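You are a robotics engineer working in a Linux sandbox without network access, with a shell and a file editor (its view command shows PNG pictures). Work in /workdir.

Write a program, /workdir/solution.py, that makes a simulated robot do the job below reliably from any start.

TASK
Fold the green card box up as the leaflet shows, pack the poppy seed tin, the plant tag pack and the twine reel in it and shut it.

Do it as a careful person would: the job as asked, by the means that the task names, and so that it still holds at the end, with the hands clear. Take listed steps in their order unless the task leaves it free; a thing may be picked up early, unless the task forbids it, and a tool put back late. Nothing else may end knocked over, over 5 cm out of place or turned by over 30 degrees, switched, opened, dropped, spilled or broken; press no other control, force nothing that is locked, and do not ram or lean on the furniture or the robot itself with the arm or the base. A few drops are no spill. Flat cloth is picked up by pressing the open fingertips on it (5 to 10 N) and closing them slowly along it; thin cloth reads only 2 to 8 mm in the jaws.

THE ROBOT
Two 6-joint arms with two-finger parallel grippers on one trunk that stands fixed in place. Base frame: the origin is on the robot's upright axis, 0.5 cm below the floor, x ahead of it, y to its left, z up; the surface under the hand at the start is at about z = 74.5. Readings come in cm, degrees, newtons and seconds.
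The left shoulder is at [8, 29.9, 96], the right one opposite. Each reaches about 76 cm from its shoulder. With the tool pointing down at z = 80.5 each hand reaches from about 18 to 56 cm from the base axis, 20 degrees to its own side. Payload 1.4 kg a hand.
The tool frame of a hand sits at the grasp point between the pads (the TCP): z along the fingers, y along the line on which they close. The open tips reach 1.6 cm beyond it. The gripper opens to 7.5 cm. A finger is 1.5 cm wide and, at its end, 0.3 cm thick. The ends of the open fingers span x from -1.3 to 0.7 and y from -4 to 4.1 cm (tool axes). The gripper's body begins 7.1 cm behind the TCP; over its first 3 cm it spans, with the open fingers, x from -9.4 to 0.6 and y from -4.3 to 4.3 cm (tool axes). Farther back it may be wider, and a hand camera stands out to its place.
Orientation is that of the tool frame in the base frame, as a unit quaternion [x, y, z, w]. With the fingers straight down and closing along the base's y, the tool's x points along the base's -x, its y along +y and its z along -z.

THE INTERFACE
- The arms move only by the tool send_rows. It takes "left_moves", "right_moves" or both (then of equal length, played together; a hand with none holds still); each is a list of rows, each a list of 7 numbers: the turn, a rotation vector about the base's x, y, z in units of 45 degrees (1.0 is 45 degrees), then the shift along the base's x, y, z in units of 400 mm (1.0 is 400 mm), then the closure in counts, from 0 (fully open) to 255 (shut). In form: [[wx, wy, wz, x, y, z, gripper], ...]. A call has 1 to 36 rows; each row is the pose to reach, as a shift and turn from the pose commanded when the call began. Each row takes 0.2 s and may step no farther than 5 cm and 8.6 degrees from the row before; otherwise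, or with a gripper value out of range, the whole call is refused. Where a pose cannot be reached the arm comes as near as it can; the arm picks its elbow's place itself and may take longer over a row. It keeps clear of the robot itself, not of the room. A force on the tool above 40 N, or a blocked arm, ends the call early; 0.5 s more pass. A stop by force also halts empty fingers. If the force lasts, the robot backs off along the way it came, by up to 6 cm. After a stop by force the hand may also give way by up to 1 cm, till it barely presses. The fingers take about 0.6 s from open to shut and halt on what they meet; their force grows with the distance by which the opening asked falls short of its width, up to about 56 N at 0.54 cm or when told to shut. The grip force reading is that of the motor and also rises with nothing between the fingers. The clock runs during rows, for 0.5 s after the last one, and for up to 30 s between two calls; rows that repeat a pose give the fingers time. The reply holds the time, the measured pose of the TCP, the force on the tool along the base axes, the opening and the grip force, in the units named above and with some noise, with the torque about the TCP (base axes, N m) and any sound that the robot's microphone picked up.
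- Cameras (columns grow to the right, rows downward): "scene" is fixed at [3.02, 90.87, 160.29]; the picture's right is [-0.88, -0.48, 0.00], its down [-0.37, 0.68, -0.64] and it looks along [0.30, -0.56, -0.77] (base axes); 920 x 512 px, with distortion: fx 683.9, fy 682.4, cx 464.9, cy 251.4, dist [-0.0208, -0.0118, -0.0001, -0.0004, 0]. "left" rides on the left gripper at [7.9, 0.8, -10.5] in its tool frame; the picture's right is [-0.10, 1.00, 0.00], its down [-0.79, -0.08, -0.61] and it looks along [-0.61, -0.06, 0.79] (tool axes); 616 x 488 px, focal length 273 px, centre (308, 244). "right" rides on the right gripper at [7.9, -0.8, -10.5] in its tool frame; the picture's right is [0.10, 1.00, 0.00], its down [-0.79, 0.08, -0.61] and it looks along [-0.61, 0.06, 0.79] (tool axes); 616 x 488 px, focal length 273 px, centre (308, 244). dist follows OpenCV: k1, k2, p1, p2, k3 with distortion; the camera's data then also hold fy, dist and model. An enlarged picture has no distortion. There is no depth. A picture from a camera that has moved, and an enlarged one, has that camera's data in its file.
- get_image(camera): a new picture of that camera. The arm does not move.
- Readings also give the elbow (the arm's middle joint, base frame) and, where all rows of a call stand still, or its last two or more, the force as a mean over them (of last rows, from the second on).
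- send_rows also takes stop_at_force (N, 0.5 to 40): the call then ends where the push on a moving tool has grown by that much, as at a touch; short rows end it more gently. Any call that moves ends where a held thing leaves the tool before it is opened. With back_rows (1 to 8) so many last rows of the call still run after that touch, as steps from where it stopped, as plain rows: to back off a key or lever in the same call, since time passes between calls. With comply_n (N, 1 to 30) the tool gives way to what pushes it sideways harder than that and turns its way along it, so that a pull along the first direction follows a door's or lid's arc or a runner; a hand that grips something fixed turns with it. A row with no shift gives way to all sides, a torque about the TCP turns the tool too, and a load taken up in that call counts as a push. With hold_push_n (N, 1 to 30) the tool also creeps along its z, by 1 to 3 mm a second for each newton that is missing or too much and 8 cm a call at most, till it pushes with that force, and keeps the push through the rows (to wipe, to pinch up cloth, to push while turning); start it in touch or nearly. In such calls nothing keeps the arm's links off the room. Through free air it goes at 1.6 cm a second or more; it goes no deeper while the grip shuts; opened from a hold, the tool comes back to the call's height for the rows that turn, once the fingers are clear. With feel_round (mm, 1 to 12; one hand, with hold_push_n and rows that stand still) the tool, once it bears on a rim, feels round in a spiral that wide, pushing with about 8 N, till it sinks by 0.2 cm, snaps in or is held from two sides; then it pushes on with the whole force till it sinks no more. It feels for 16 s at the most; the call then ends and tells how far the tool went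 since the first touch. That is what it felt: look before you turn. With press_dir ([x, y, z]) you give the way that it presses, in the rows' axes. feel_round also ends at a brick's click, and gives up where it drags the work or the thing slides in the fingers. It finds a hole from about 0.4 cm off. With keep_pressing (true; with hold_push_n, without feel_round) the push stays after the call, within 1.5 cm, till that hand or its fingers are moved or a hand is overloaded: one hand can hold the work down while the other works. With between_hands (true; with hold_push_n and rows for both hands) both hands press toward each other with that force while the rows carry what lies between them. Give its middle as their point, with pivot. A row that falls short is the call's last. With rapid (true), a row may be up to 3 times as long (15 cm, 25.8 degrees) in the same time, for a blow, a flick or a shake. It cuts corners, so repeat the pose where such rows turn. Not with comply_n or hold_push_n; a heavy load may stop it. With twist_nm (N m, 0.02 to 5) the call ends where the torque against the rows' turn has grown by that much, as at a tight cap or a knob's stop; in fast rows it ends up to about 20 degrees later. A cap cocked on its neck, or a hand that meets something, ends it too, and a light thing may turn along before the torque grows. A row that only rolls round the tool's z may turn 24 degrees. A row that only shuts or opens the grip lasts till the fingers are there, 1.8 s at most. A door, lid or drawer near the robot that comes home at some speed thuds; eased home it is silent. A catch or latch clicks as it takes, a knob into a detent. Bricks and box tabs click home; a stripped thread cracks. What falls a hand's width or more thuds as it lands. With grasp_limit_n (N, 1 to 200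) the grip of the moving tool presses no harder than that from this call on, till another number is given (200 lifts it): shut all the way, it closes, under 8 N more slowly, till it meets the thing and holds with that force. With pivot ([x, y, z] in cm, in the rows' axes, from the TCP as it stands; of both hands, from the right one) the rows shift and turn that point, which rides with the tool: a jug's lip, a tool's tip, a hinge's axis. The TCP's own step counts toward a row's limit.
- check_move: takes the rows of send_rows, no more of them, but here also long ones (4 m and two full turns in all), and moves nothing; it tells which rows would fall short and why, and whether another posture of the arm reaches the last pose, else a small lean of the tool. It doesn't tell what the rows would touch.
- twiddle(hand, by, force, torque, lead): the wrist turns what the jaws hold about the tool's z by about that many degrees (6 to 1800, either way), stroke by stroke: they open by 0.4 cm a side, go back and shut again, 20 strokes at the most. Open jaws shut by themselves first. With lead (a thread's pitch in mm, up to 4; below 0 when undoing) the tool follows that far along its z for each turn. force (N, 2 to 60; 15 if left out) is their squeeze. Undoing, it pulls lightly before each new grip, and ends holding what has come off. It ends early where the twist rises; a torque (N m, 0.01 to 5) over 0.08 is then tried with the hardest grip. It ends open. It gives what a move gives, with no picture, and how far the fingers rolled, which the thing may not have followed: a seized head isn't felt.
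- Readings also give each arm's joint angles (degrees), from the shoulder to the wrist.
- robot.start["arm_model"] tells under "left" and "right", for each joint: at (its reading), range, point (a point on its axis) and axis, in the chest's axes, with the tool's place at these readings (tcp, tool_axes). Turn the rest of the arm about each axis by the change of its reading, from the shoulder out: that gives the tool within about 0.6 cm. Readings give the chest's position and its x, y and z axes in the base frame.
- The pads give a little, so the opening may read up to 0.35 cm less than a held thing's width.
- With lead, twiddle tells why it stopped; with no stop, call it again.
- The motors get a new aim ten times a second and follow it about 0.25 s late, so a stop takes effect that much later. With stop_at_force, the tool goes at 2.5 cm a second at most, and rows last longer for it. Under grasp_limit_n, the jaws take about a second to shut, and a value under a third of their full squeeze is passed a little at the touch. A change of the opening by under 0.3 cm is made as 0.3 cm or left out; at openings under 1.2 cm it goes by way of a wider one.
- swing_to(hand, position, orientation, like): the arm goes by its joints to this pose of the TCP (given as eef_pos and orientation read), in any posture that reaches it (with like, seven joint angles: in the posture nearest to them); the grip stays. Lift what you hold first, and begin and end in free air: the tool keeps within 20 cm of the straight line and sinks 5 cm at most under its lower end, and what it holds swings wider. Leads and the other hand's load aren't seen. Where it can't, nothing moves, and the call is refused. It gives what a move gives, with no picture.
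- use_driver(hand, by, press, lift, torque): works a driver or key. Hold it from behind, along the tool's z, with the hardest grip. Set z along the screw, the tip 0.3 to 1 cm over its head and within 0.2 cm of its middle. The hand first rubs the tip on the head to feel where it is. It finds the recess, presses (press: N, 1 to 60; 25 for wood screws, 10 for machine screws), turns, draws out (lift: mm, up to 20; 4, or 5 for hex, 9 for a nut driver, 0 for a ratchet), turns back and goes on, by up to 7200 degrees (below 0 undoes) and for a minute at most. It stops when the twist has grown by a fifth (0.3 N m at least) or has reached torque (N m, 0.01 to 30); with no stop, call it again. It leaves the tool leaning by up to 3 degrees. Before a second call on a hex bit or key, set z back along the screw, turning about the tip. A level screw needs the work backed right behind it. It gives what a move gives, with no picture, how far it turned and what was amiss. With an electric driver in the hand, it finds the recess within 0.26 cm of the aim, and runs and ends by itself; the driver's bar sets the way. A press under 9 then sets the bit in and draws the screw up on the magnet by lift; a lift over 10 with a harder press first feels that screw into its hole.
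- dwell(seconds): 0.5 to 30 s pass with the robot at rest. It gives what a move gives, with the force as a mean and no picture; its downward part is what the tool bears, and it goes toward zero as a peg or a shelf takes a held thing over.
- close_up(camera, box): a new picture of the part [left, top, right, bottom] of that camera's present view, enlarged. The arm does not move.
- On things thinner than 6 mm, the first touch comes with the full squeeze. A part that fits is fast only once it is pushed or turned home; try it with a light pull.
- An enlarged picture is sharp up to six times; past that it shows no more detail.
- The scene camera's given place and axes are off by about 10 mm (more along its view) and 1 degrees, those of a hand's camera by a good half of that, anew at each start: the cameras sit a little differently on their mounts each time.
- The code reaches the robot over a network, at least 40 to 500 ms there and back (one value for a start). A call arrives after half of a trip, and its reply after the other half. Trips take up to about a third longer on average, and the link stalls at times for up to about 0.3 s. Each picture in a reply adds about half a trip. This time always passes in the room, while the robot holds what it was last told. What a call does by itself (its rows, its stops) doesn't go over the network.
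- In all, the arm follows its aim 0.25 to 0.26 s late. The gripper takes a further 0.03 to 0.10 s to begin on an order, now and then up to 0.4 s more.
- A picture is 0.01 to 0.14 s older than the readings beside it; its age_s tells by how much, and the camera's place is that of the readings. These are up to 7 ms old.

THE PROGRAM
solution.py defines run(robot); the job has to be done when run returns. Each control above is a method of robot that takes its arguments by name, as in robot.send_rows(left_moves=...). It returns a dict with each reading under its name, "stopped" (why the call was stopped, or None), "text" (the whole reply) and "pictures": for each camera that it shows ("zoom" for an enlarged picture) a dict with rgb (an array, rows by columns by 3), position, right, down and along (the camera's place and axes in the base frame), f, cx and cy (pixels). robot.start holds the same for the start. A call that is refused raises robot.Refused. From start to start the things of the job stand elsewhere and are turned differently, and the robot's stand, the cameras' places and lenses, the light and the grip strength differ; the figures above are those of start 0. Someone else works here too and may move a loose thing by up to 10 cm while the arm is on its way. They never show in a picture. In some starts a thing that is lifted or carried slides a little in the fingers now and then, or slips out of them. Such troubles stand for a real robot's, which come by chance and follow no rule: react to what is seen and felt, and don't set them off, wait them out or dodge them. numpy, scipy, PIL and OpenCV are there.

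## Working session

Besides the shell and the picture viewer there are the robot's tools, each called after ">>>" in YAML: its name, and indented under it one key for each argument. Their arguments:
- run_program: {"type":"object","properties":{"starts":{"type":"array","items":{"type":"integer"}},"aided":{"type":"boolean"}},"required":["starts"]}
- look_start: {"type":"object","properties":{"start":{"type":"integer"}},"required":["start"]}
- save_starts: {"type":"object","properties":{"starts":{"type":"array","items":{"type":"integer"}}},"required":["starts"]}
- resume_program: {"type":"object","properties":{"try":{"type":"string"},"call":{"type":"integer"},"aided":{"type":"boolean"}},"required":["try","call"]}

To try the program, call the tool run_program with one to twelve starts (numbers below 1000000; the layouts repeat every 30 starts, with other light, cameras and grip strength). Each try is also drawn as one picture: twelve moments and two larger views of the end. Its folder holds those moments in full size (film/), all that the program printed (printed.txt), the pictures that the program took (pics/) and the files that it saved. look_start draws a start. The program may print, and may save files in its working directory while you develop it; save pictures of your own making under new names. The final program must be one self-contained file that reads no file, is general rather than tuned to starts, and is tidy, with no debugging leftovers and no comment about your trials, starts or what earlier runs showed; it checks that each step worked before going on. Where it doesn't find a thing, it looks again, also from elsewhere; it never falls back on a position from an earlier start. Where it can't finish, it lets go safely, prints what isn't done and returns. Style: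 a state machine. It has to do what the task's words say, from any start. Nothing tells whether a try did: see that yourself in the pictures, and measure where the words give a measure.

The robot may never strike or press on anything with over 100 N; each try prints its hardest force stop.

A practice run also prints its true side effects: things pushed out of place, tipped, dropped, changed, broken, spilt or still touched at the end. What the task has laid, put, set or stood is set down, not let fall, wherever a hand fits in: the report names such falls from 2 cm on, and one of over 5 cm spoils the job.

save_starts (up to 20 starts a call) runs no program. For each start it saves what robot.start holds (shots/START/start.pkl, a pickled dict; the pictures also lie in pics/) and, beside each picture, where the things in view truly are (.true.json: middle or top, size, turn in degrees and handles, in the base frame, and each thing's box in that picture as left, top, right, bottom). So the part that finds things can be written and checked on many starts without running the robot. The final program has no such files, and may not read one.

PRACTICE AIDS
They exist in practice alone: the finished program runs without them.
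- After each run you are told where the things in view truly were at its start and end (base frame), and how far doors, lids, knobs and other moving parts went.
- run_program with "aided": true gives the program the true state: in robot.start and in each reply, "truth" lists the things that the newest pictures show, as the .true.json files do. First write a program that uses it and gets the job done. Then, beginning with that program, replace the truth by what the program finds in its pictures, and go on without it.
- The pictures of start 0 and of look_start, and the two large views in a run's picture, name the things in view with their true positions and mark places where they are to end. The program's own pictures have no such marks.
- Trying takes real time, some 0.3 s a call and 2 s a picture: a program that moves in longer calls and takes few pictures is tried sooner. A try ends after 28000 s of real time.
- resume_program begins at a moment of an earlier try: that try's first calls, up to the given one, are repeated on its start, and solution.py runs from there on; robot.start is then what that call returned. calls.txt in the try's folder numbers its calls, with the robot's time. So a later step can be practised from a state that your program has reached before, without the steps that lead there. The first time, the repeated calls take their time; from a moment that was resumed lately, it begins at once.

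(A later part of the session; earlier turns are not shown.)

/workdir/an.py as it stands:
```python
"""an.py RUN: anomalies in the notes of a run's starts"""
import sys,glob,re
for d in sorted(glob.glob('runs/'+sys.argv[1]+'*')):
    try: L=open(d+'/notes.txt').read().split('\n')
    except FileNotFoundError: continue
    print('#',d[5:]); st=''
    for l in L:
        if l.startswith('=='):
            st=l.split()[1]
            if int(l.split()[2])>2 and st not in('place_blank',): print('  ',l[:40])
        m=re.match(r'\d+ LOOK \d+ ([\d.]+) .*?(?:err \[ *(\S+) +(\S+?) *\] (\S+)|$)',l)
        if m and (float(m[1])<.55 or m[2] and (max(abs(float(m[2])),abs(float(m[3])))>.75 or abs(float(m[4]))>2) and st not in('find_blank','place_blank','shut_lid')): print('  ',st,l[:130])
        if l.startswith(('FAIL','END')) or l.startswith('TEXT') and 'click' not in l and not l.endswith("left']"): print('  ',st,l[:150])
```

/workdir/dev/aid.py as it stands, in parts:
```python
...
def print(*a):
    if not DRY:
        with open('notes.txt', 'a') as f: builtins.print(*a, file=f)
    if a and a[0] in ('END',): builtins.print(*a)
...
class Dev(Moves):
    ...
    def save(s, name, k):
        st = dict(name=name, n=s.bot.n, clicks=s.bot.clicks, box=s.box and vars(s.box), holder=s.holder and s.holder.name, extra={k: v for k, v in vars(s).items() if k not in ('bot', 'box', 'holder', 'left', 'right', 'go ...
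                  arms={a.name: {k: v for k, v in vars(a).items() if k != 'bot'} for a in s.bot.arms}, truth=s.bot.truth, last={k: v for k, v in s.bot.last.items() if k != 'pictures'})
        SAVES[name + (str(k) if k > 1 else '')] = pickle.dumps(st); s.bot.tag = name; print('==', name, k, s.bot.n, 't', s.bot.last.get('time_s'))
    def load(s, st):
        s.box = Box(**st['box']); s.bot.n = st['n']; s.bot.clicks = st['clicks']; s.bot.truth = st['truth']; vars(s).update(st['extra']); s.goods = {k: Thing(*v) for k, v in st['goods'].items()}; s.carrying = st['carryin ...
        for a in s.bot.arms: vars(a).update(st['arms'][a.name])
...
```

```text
truly, at the start (base frame, cm): green card box middle [42.4, 11.8, 74.7], turned -115.0 degrees; poppy seed tin middle [26.2, -16.3, 76.0], turned -92.0 degrees; green card box inside top [42.5, 11.7, 74.9], turned -115.0 degrees; plant tag pack middle [35.3, -16.5, 75.9], turned -88.0 degrees; twine reel middle [44.4, -16.8, 76.0], turned -92.0 degrees; green card box front wall middle [34.2, 15.7, 74.7], turned to -0.0 degrees (shut 90.0, open 0.0); green card box right front ear middle [28.9, 4.9, 74.7], turned to -0.0 degrees (shut 90.0, open 0.0); green card box wall top middle [31.8, 16.8, 74.7], turned to -0.0 degrees (shut 90.0, open 0.0); green card box inner wall middle [29.4, 17.9, 74.7], turned to 0.0 degrees (shut 90.0, open 0.0); green card box right side middle [37.2, 0.9, 74.7], turned to 0.0 degrees (shut 90.0, open 0.0); goods tray middle [35.3, -16.5, 75.2], turned -92.0 degrees; green card box left front ear middle [39.2, 26.6, 74.7], turned to -0.0 degrees (shut 90.0, open 0.0); green card box back wall middle [50.5, 8.0, 74.7], turned to -0.0 degrees (shut 90.0, open 0.0); green card box right back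 ear middle [45.4, -2.9, 74.7], turned to 0.0 degrees (shut 90.0, open 0.0); green card box left side middle [47.5, 22.7, 74.7], turned to 0.0 degrees (shut 90.0, open 0.0); green card box left back ear middle [55.6, 18.8, 74.7], turned to 0.0 degrees (shut 90.0, open 0.0)
truly, at the end (base frame, cm): green card box inside top [38.3, 12.8, 74.9], turned -88.0 degrees; green card box left side middle [37.8, 22.3, 77.1], turned to 91.4 degrees (shut 90.0, open 0.0); green card box left lid wing middle [38.3, 21.9, 77.3], turned to 92.2 degrees (shut 90.0, open 0.0); green card box wall top middle [31.8, 12.5, 79.5], turned to 87.0 degrees (shut 90.0, open 0.0); green card box lid middle [38.8, 12.8, 79.1], turned to 95.5 degrees (shut 90.0, open 0.0); goods tray middle [35.1, -16.5, 75.2], turned -92.0 degrees; green card box inner wall middle [32.2, 12.5, 77.2], turned to 92.2 degrees (shut 90.0, open 0.0); green card box front wall middle [31.5, 12.5, 77.1], turned to 89.4 degrees (shut 90.0, open 0.0); green card box lid flap middle [32.6, 12.5, 76.9], turned to 84.1 degrees (shut 90.0, open 0.0); green card box back wall middle [44.9, 13.0, 77.1], turned to 87.5 degrees (shut 90.0, open 0.0); moisture meter middle [15.8, -68.8, 91.6], turned 88.0 degrees; green card box right side middle [38.5, 3.1, 77.1], turned to 89.8 degrees (shut 90.0, open 0.0); seed box leaflet middle [68.2, 45.0, 87.9], turned -93.0 degrees; seedling tray middle [42.7, -73.8, 93.9], turned 88.0 degrees
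truly, parts that move: green card box front wall turns from 90 (shut) to 0 (open) degrees: -0 at the start, -0 to 90.6 on the way, 89.4 at the end; green card box right front ear turns from 90 (shut) to 0 (open) degrees: -0 at the start, -11.5 to 118.7 on the way, 89.6 at the end; green card box wall top turns from 90 (shut) to 0 (open) degrees: -0 at the start, -0 to 98.2 on the way, 87 at the end; green card box inner wall turns from 90 (shut) to 0 (open) degrees: 0 at the start, 0 to 109.9 on the way, 92.2 at the end; green card box right side turns from 90 (shut) to 0 (open) degrees: 0 at the start, 0 to 140 on the way, 89.8 at the end; green card box left front ear turns from 90 (shut) to 0 (open) degrees: -0 at the start, -9.6 to 121.4 on the way, 89.6 at the end; green card box back wall turns from 90 (shut) to 0 (open) degrees: -0 at the start, -0.7 to 90.7 on the way, 87.5 at the end; green card box right back ear turns from 90 (shut) to 0 (open) degrees: 0 at the start, -11.5 to 164.1 on the way, 89.4 at the end
END {'place_blank': 4, 'shut_lid': 6, 'tuck_flap': 5, 'recover': 4} finish

start 53: the program ran to its end; ended at 1131 s after 830 calls; force stops 0; side effects: none; picture: runs/097_start53/film.png
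truly, at the start (base frame, cm): green card box middle [44.2, 19.5, 74.1], turned -88.0 degrees; poppy seed tin middle [36.4, -10.4, 75.3], turned -84.0 degrees; green card box inside top [44.4, 19.5, 74.3], turned -88.0 degrees; plant tag pack middle [44.8, -9.5, 75.2], turned -80.0 degrees; twine reel middle [53.2, -8.6, 75.4], turned -84.0 degrees; moisture meter middle [32.7, -63.9, 90.9], turned 96.0 degrees; green card box wall top middle [32.5, 19.2, 74.1], turned to -0.0 degrees (shut 90.0, open 0.0); green card box front wall middle [35.2, 19.2, 74.1], turned to -0.0 degrees (shut 90.0, open 0.0); green card box inner wall middle [29.9, 19.1, 74.1], turned to 0.0 degrees (shut 90.0, open 0.0); green card box left front ear middle [34.6, 31.2, 74.1], turned to -0.0 degrees (shut 90.0, open 0.0); green card box left side middle [43.9, 31.5, 74.1], turned to 0.0 degrees (shut 90.0, open 0.0); green card box right front ear middle [35.3, 7.2, 74.1], turned to -0.0 degrees (shut 90.0, open 0.0); seedling tray middle [60.0, -65.2, 93.6], turned 96.0 degrees; green card box right side middle [44.6, 7.5, 74.1], turned to 0.0 degrees (shut 90.0, open 0.0); copper watering jug middle [12.3, -72.5, 96.2], turned -64.0 degrees; green card box back wall middle [53.2, 19.8, 74.1], turned to -0.0 degrees (shut 90.0, open 0.0)
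truly, at the end (base frame, cm): moisture meter middle [32.7, -63.9, 90.9], turned 96.0 degrees; green card box left side middle [39.8, 21.6, 76.5], turned to 90.6 degrees (shut 90.0, open 0.0); green card box left lid wing middle [40.3, 21.1, 76.7], turned to 93.2 degrees (shut 90.0, open 0.0); green card box wall top middle [33.2, 12.1, 78.8], turned to 92.4 degrees (shut 90.0, open 0.0); green card box front wall middle [32.9, 12.1, 76.5], turned to 89.4 degrees (shut 90.0, open 0.0); green card box inner wall middle [33.6, 12.1, 76.5], turned to 86.7 degrees (shut 90.0, open 0.0); green card box lid middle [40.3, 12.0, 78.5], turned to 95.5 degrees (shut 90.0, open 0.0); green card box lid flap middle [34.0, 12.1, 76.2], turned to 84.1 degrees (shut 90.0, open 0.0); green card box back wall middle [46.3, 11.8, 76.5], turned to 87.5 degrees (shut 90.0, open 0.0); goods tray middle [44.8, -9.5, 74.6], turned -84.0 degrees; green card box right side middle [39.3, 2.3, 76.5], turned to 89.8 degrees (shut 90.0, open 0.0); copper watering jug middle [12.3, -72.5, 96.2], turned -64.0 degrees; seedling tray middle [60.0, -65.2, 93.6], turned 96.0 degrees
truly, parts that move: green card box wall top turns from 90 (shut) to 0 (open) degrees: -0 at the start, -0 to 98.4 on the way, 92.4 at the end; green card box front wall turns from 90 (shut) to 0 (open) degrees: -0 at the start, -0 to 90.6 on the way, 89.4 at the end; green card box inner wall turns from 90 (shut) to 0 (open) degrees: 0 at the start, 0 to 110.3 on the way, 86.7 at the end; green card box left front ear turns from 90 (shut) to 0 (open) degrees: -0 at the start, -11.4 to 135.3 on the way, 89.6 at the end; green card box left side turns from 90 (shut) to 0 (open) degrees: 0 at the start, 0 to 139.9 on the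 way, 90.6 at the end; green card box right front ear turns from 90 (shut) to 0 (open) degrees: -0 at the start, -12.1 to 116.9 on the way, 89.6 at the end; green card box right side turns from 90 (shut) to 0 (open) degrees: 0 at the start, 0 to 140.3 on the way, 89.8 at the end; green card box back wall turns from 90 (shut) to 0 (open) degrees: -0 at the start, -0.6 to 90.6 on the way, 87.5 at the end
END {'place_blank': 4, 'right_front_ear': 3} finish

start 54: the program ran to its end; ended at 1104 s after 792 calls; force stops 0; side effects: none; picture: runs/097_start54/film.png
truly, at the start (base frame, cm): green card box middle [48.7, 17.5, 74.5], turned -105.0 degrees; poppy seed tin middle [32.3, -9.6, 75.7], turned -94.0 degrees; green card box inside top [48.8, 17.4, 74.7], turned -105.0 degrees; plant tag pack middle [41.4, -10.3, 75.7], turned -90.0 degrees; twine reel middle [50.6, -11.0, 75.7], turned -94.0 degrees; green card box right front ear middle [36.7, 8.2, 74.5], turned to -0.0 degrees (shut 90.0, open 0.0); green card box inner wall middle [34.8, 21.1, 74.5], turned to 0.0 degrees (shut 90.0, open 0.0); green card box wall top middle [37.3, 20.4, 74.5], turned to -0.0 degrees (shut 90.0, open 0.0); green card box front wall middle [39.9, 19.8, 74.5], turned to -0.0 degrees (shut 90.0, open 0.0); goods tray middle [41.4, -10.3, 75.0], turned -94.0 degrees; green card box right side middle [45.6, 5.8, 74.5], turned to 0.0 degrees (shut 90.0, open 0.0); green card box left front ear middle [42.8, 31.4, 74.5], turned to -0.0 degrees (shut 90.0, open 0.0); green card box right back ear middle [54.3, 3.6, 74.5], turned to 0.0 degrees (shut 90.0, open 0.0); green card box left side middle [51.7, 29.1, 74.5], turned to 0.0 degrees (shut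 90.0, open 0.0); green card box back wall middle [57.4, 15.1, 74.5], turned to -0.0 degrees (shut 90.0, open 0.0); green card box left back ear middle [60.4, 26.8, 74.5], turned to 0.0 degrees (shut 90.0, open 0.0)
truly, at the end (base frame, cm): green card box inside top [39.6, 11.0, 74.7], turned -91.0 degrees; moisture meter middle [19.5, -61.5, 91.3], turned 86.0 degrees; green card box left side middle [39.5, 20.6, 76.9], turned to 91.2 degrees (shut 90.0, open 0.0); green card box left lid wing middle [40.0, 20.1, 77.2], turned to 92.9 degrees (shut 90.0, open 0.0); green card box wall top middle [33.0, 11.1, 79.2], turned to 87.5 degrees (shut 90.0, open 0.0); green card box lid middle [40.1, 10.9, 78.9], turned to 95.2 degrees (shut 90.0, open 0.0); green card box front wall middle [32.7, 11.1, 76.9], turned to 89.4 degrees (shut 90.0, open 0.0); green card box lid flap middle [33.9, 11.0, 76.7], turned to 84.5 degrees (shut 90.0, open 0.0); green card box back wall middle [46.2, 10.9, 76.9], turned to 87.5 degrees (shut 90.0, open 0.0); goods tray middle [41.4, -10.3, 75.0], turned -94.0 degrees; green card box right side middle [39.2, 1.3, 76.9], turned to 89.7 degrees (shut 90.0, open 0.0); seedling tray middle [46.1, -67.8, 93.8], turned 86.0 degrees
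truly, parts that move: green card box right front ear turns from 90 (shut) to 0 (open) degrees: -0 at the start, -14.3 to 113.7 on the way, 89.6 at the end; green card box inner wall turns from 90 (shut) to 0 (open) degrees: 0 at the start, 0 to 108.6 on the way, 91.6 at the end; green card box wall top turns from 90 (shut) to 0 (open) degrees: -0 at the start, -0 to 98.3 on the way, 87.5 at the end; green card box front wall turns from 90 (shut) to 0 (open) degrees: -0 at the start, -0 to 90.6 on the way, 89.4 at the end; green card box right side turns from 90 (shut) to 0 (open) degrees: 0 at the start, 0 to 141.3 on the way, 89.7 at the end; green card box left front ear turns from 90 (shut) to 0 (open) degrees: -0 at the start, -17 to 127.4 on the way, 89.6 at the end; green card box right back ear turns from 90 (shut) to 0 (open) degrees: 0 at the start, -14.3 to 162 on the way, 89.4 at the end; green card box left side turns from 90 (shut) to 0 (open) degrees: 0 at the start, 0 to 142.2 on the way, 91.2 at the end
END {'place_blank': 3, 'pack_reel': 3, 'recover': 1} finish
```

```bash
cd /workdir; python3 an.py 097 | cut -c1-150 | awk '!seen[$0]++' | head -70; sed -n 1,16p runs/097_start51/notes.txt | cut -c1-170
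```

```text
# 097_start32
   finish END {'place_blank': 4} finish
# 097_start34
   pack_tags FAIL pack_tags 613 Trouble('a finger has come down on the plant tag pack')
   == pack_tags 3 673 t 893.4
   finish END {'place_blank': 4, 'pack_tags': 3, 'recover': 1} finish
# 097_start44
# 097_start45
   finish END {'place_blank': 3} finish
# 097_start46
# 097_start47
   tuck_flap 743 LOOK 27 0.14 [40.7 16.7] -8 err [9.  6.9] -10.2 back 90/63 lid 68/52
   tuck_flap FAIL tuck_flap 747 Trouble('the fingers have slipped off the front wall')
   shut_lid TEXT 785 ["right hand out of reach, approached as far as the arm can: row 6 (row 6: the arm would meet the robot's body; short by 0.3 cm a
   shut_lid FAIL shut_lid 795 Trouble('the card does not give way')
   == shut_lid 3 812 t 1062.8
   shut_lid FAIL shut_lid 846 Trouble('the card does not give way')
   == recover 3 846 t 1109.3
   == shut_lid 4 863 t 1127.7
   shut_lid FAIL shut_lid 881 Trouble('the card does not give way')
   == recover 4 881 t 1148.7
   == shut_lid 5 898 t 1166.7
   shut_lid FAIL shut_lid 916 Trouble('the card does not give way')
   == recover 5 916 t 1187.1
   == shut_lid 6 933 t 1205.1
   shut_lid FAIL shut_lid 951 Trouble('the card does not give way')
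   == recover 6 951 t 1225.4
   == shut_lid 7 968 t 1243.3
   shut_lid FAIL shut_lid 1000 Trouble('the card does not give way')
   == recover 7 1000 t 1288.1
   == shut_lid 8 1017 t 1306.3
   shut_lid FAIL shut_lid
   shut_lid END {'place_blank': 3, 'shut_lid': 8, 'recover': 7} shut_lid
# 097_start49
   == right_front_ear 3 317 t 417.9
   == right_back_ear 3 501 t 676.4
   finish END {'place_blank': 3, 'right_front_ear': 3, 'right_back_ear': 3} finish
# 097_start50
# 097_start51
   find_tray FAIL find_tray 30 Trouble('the poppy seed tin is not to be seen')
   find_tray FAIL find_tray 66 Trouble('the poppy seed tin is not to be seen')
   == find_tray 3 81 t 87.7
   find_tray FAIL find_tray 102 Trouble('the poppy seed tin is not to be seen')
   == recover 3 102 t 109.9
   == find_tray 4 117 t 126.7
   find_tray FAIL find_tray 138 Trouble('the poppy seed tin is not to be seen')
   == recover 4 138 t 148.7
   == find_tray 5 153 t 165.2
   find_tray FAIL find_tray 174 Trouble('the poppy seed tin is not to be seen')
   == recover 5 174 t 187.4
   == find_tray 6 189 t 204.1
   find_tray FAIL find_tray 210 Trouble('the poppy seed tin is not to be seen')
   == recover 6 210 t 226.4
   == find_tray 7 225 t 243.1
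   find_tray FAIL find_tray 246 Trouble('the poppy seed tin is not to be seen')
   == recover 7 246 t 265.2
   == find_tray 8 261 t 281.8
   find_tray FAIL find_tray
   find_tray END {'find_tray': 8, 'recover': 7} find_tray
# 097_start52
   tuck_flap FAIL tuck_flap 744 Trouble('the way is not free: right hand would fall short: row 9, 10, 11, 12, 13, 14, 15, 16, 17 (row 9: the arm would
   tuck_flap FAIL tuck_flap 812 Trouble('the way is not free: right hand would fall short: row 8, 9, 10, 11, 12, 13, 14, 15, 16, 17 (row 8: the arm wo
   == shut_lid 3 829 t 1017.2
   == tuck_flap 3 847 t 1036.1
   tuck_flap FAIL tuck_flap 880 Trouble('the way is not free: right hand would fall short: row 9, 10, 11, 12, 13, 14, 15, 16, 17 (row 9: the arm would
   == recover 3 880 t 1062.0
   == shut_lid 4 897 t 1078.1
   == tuck_flap 4 915 t 1097.1
   tuck_flap FAIL tuck_flap 948 Trouble('the way is not free: right hand would fall short: row 9, 10, 11, 12, 13, 14, 15, 16, 17 (row 9: the arm would
   == recover 4 948 t 1122.0
== find_blank 1 0 t 0.0
9 LOOK 0 0.96 [43.2 16.1] -1 err [-0.5 -0.4] 0.1 
== find_tray 1 9 t 9.5
14 GOODS [0.  2.3] reel [  4.1 -27.9] e[-0.3 -1.6]
15 GOODS [0.  2.3] reel [  4.2 -27.9] e[-0.2 -1.6]
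18 GOODS [0.  3.1] reel [  3.4 -28.4] e[-1. -2.] pack [ -4.9 -28.7] e[-0.8 -2.2]
21 GOODS [0.  1.2] reel [  4.3 -27.1] e[-0.1 -0.8]
24 GOODS [0.  1.2] reel [  3.8 -27.2] e[-0.6 -0.9]
27 GOODS [0.  3.2] reel [  3.7 -28.8] e[-0.7 -2.5] pack [ -4.5 -29.5] e[-0.4 -3. ]
30 GOODS [0.  3.3] reel [  2.8 -29.4] e[-1.6 -3. ] pack [ -5.2 -30.1] e[-1.1 -3.6]
FAIL find_tray 30 Trouble('the poppy seed tin is not to be seen')
== recover 1 30 t 31.7
45 LOOK 1 0.97 [43.3 16.1] -1 err [-0.4 -0.4] -0.1 
== find_tray 2 45 t 48.3
50 GOODS [0.  2.3] reel [  4.3 -27.7] e[-0.1 -1.4]
51 GOODS [0.  2.3] reel [  4.3 -27.8] e[-0.1 -1.5]
```

```bash
cd /workdir; cat dev/gt.py; cat last.py; ls runs/097_start51/pics | head -20; python3 - <<'E'
from PIL import Image
import glob
f=sorted(glob.glob('/workdir/runs/097_start51/pics/*right.png'))
ims=[Image.open(x) for x in (f[2],f[4])]
m=Image.new('RGB',(1232,488))
for i,im in enumerate(ims): m.paste(im,(616*i,0))
m.save('/workdir/m.png')
E
```

```text
"""gt.py [globs]: offline test of find_goods"""
import sys; G=sys.argv[1:]; __name__='x'
exec(open('dev/vt.py').read()); exec(open('dev/goods.py').read()); exec(open('dev/arm.py').read()); __name__='__main__'
C=[]
for d in sorted(sum([glob.glob('runs/'+g+'*') for g in G or ['06[6-9]','072','077']],[])):
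    if not os.path.exists(d+'/log.pkl'): continue
    P=pics_of(d); T={}; k=-1; sv=sorted([pickle.loads(v) for v in pickle.load(open(d+'/saves.pkl','rb')).values()],key=lambda s:s['n'])
    for n,name,tag,r,pics,A in pickle.load(open(d+'/log.pkl','rb')):
        if name!='get_image': continue
        k+=1; h=list(pics)[0]; st=[s for s in sv if s['n']<n][-1]
        if tag not in('find_tray','goods','survey') or h=='scene' or not r.get('truth'): continue
        a=Arm.__new__(Arm); a.name=h; R,p=a.camera(A[h]['q'],A[h]['off'],A[h]['mount']); sh=st['extra'].get('shift',(0,np.zeros(3)))[1]
        T={t['name']:(np.array(t['centre'])+sh,t['yaw'],min(t['size'][:2])) for t in r['truth'] if t['name'] in(TIN,PACK,REEL)}
        if T: C.append((P[k],pics[h]['f'],R,p,T,st['box']['p'][2],st['extra']['calibrated']))
def go(c):
    f,foc,R,p,T,z,cal=c; v=View(dict(rgb=cv2.imread(f)[...,::-1],f=foc,cx=308,cy=244),R,p); t0=time.time()
    g=find_goods(v,np.r_[np.mean([t[0] for t in T.values()],0)[:2],z+GOODS_TOP]); s=''; bad=False
    for n in (TIN,PACK,REEL):
        px=v.pixels(T[n][0]+Z) if n in T else None; free=n in T and 15<px[1]<195 and 30<px[0]<586
        if n in g and n in T:
            e=(g[n].p-T[n][0])[:2]; s+=' %s %s'%(n[-4:],e.round(1))+(' %.0f'%((g[n].across-T[n][1])%180-90) if n==PACK else ' %.1f'%(g[n].width-T[n][2])); bad|=np.linalg.norm(e)>(.7 if cal else 4)
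        elif n in g: s+=' FALSE '+n; bad=True
        elif free: s+=' MISS '+n[-4:]; bad=True
    return bad,'%s %s %s %s %.1fs'%(f[5:-4].replace('start','').replace('/pics',''),'cal'*int(cal),np.round(SCORES,2),s,time.time()-t0)
with mp.Pool(2) as p: R=p.map(go,C)
for b,s in R:
    if b or os.environ.get('ALL'): print(s)
print(len(R))
import sys,glob
from mont import *
d=sys.argv[1] if '/' in sys.argv[1] else sorted(glob.glob('runs/'+sys.argv[1]+'*'))[-1]
f=sorted(glob.glob(d+'/pics/*.png'))
sel=eval('f['+sys.argv[2]+']') if ':' in sys.argv[2] else [f[int(i)] for i in sys.argv[2].split(',')]
montage(sel,int(sys.argv[3]) if len(sys.argv)>3 else 3,'m.png',float(sys.argv[4]) if len(sys.argv)>4 else 1,[x.split('/')[-1][:-4] for x in sel])
000_left.json
000_left.png
000_right.json
000_right.png
000_scene.json
000_scene.png
001_scene.json
001_scene.png
002_left.json
002_left.png
003_right.json
003_right.png
009_left.json
009_left.png
010_right.json
010_right.png
017_right.json
017_right.png
018_right.json
018_right.png
```

View /workdir/m.png

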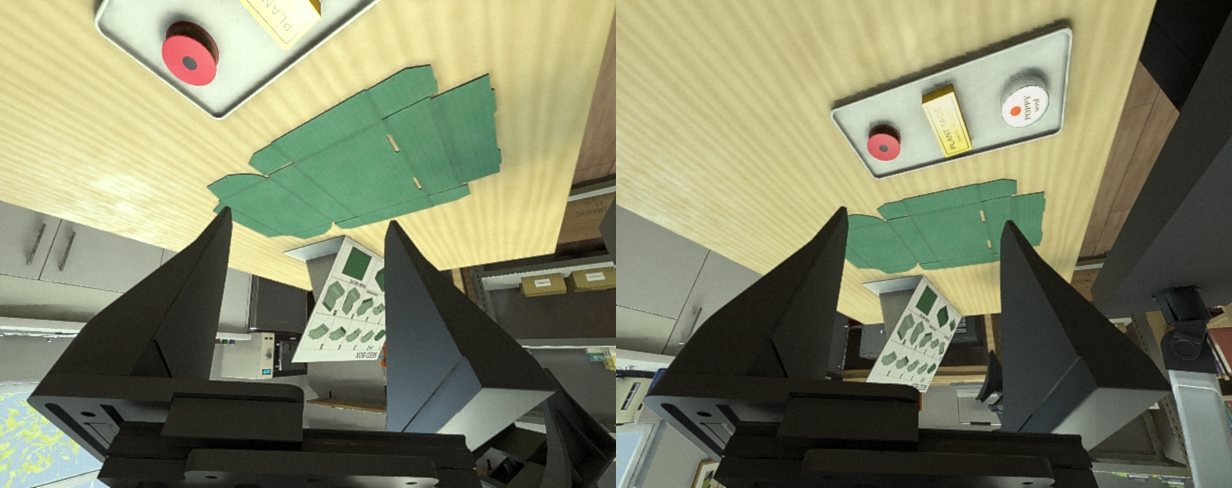

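>>> save_starts:
  starts: [60,61,62,63,64,65,66,67,68,69,70,71,72,73,74,75,76,77,78,79]

```text
shots/60: start.pkl, pics/000_scene.true.json, pics/000_right.true.json, pics/000_left.true.json
shots/61: start.pkl, pics/000_scene.true.json, pics/000_right.true.json, pics/000_left.true.json
shots/62: start.pkl, pics/000_scene.true.json, pics/000_right.true.json, pics/000_left.true.json
shots/63: start.pkl, pics/000_scene.true.json, pics/000_right.true.json, pics/000_left.true.json
shots/64: start.pkl, pics/000_scene.true.json, pics/000_right.true.json, pics/000_left.true.json
shots/65: start.pkl, pics/000_scene.true.json, pics/000_right.true.json, pics/000_left.true.json
shots/66: start.pkl, pics/000_scene.true.json, pics/000_right.true.json, pics/000_left.true.json
shots/67: start.pkl, pics/000_scene.true.json, pics/000_right.true.json, pics/000_left.true.json
shots/68: start.pkl, pics/000_scene.true.json, pics/000_right.true.json, pics/000_left.true.json
shots/69: start.pkl, pics/000_scene.true.json, pics/000_right.true.json, pics/000_left.true.json
shots/70: start.pkl, pics/000_scene.true.json, pics/000_right.true.json, pics/000_left.true.json
shots/71: start.pkl, pics/000_scene.true.json, pics/000_right.true.json, pics/000_left.true.json
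shots/72: start.pkl, pics/000_scene.true.json, pics/000_right.true.json, pics/000_left.true.json
shots/73: start.pkl, pics/000_scene.true.json, pics/000_right.true.json, pics/000_left.true.json
shots/74: start.pkl, pics/000_scene.true.json, pics/000_right.true.json, pics/000_left.true.json
shots/75: start.pkl, pics/000_scene.true.json, pics/000_right.true.json, pics/000_left.true.json
shots/76: start.pkl, pics/000_scene.true.json, pics/000_right.true.json, pics/000_left.true.json
shots/77: start.pkl, pics/000_scene.true.json, pics/000_right.true.json, pics/000_left.true.json
shots/78: start.pkl, pics/000_scene.true.json, pics/000_right.true.json, pics/000_left.true.json
shots/79: start.pkl, pics/000_scene.true.json, pics/000_right.true.json, pics/000_left.true.json
```

```bash
cd /workdir; ls shots | wc -l; ls shots/60 shots/60/pics; python3 -c "
import json;d=json.load(open('shots/60/pics/000_right.true.json'));print(type(d));print(str(d)[:700])"
```

```text
60
shots/60:
pics
start.pkl

shots/60/pics:
000_left.json
000_left.png
000_left.true.json
000_right.json
000_right.png
000_right.true.json
000_scene.json
000_scene.png
000_scene.true.json
<class 'dict'>
{'time_s': 0.0, 'things': [{'name': 'green card box', 'centre': [35.3, 22.9, 74.6], 'size': [19.3, 13.3, 0.3], 'yaw': -87.0, 'tilt': 0, 'foot_top_z': [74.5, 74.8], 'box': [424, 169, 616, 266]}, {'name': 'poppy seed tin', 'centre': [25.6, -6.9, 75.9], 'size': [4.9, 4.9, 2.0], 'yaw': -83.0, 'tilt': 0, 'foot_top_z': [74.9, 76.9], 'box': [272, 79, 323, 137]}, {'name': 'green card box inside', 'top': [35.5, 22.9, 74.8], 'size': [16.6, 9.6], 'yaw': -87.0}, {'name': 'plant tag pack', 'centre': [33.9, -5.9, 75.8], 'size': [7.6, 3.4, 1.9], 'yaw': -79.0, 'tilt': 0, 'foot_top_z': [74.9, 76.8], 'box': [262, 169, 330, 204]}, {'name':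 'twine reel', 'centre': [42.2, -5.0, 75.9], 'size': [4.2, 4.2, 2.1], 'y
```

```bash
cd /workdir; cat > /tmp/col.py <<'E'
import glob,json,cv2,numpy as np
tiles=[];rows=[]
files=sorted(glob.glob('shots/*/pics/000_right.png'),key=lambda f:int(f.split('/')[1]))
for f in files:
    T={t['name']:t for t in json.load(open(f[:-3]+'true.json'))['things']}
    im=cv2.imread(f)[...,::-1]; b=cv2.GaussianBlur(im.astype('f4'),(0,0),1.2); r,g,bl=cv2.split(b)
    out=[f.split('/')[1]]
    for n in('poppy seed tin','twine reel'):
        if n in T and 'box' in T[n]:
            l,t,rr,bb=T[n]['box']; m=((r-g)/(r+g+40))[t:bb,l:rr]; y,x=np.unravel_index(m.argmax(),m.shape); c=b[t+y,l+x]
            out.append((c.round().astype(int).tolist(),round(float((c[0]-c[1]-abs(c[1]-c[2]))/(c[0]+c[1]+40)),2),round(float(m.max()),2)))
    if 'poppy seed tin' in T and 'box' in T['poppy seed tin']:
        l,t,rr,bb=T['poppy seed tin']['box']; cx,cy=(l+rr)//2,(t+bb)//2
        tile=cv2.getRectSubPix(np.ascontiguousarray(im),(90,150),(cx,cy+35)); cv2.putText(tile,out[0],(2,12),0,.4,(0,0,255)); tiles.append(tile)
    rows.append(out)
rows=[r for r in rows if len(r)>1]
for r in sorted(rows,key=lambda r:r[1][1])[:14]: print(*r)
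while len(tiles)%14: tiles.append(0*tiles[0])
cv2.imwrite('m.png',np.vstack([np.hstack(tiles[i:i+14]) for i in range(0,len(tiles),14)])[...,::-1])
im=cv2.imread(sorted(glob.glob('runs/097_start51/pics/*right.png'))[4])[...,::-1]; print(im[109:113,398:402].mean((0,1)),im[134:137,262:266].mean((0,1)),im[88:92,315:322].mean((0,1)),im[40:60,100:140].mean((0,1)))
E
python3 /tmp/col.py
```

```text
15 ([216, 201, 163], -0.05, 0.03) ([192, 71, 50], 0.33, 0.4)
65 ([239, 139, 116], 0.19, 0.24) ([244, 115, 106], 0.3, 0.32)
3 ([222, 109, 73], 0.21, 0.31) ([204, 82, 82], 0.37, 0.37)
11 ([139, 61, 34], 0.21, 0.32) ([154, 50, 59], 0.39, 0.43)
18 ([151, 66, 33], 0.21, 0.33) ([166, 58, 44], 0.35, 0.41)
35 ([228, 130, 113], 0.21, 0.25) ([211, 76, 90], 0.37, 0.41)
67 ([222, 135, 132], 0.21, 0.22) ([202, 92, 73], 0.27, 0.33)
34 ([181, 88, 64], 0.22, 0.3) ([210, 84, 65], 0.32, 0.38)
37 ([191, 111, 110], 0.23, 0.24) ([210, 89, 71], 0.3, 0.35)
73 ([204, 87, 44], 0.23, 0.35) ([188, 72, 62], 0.36, 0.39)
2 ([170, 80, 60], 0.24, 0.31) ([189, 77, 91], 0.32, 0.36)
5 ([225, 110, 83], 0.24, 0.31) ([231, 101, 103], 0.34, 0.35)
13 ([228, 92, 42], 0.24, 0.38) ([202, 79, 79], 0.38, 0.38)
60 ([191, 87, 61], 0.24, 0.33) ([199, 66, 52], 0.39, 0.44)
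[233.5625 123.8125  66.25  ] [212.16666667 122.16666667 119.5       ] [91.25       86.53571429 59.25      ] [200.06625 193.1975  138.47125]
```

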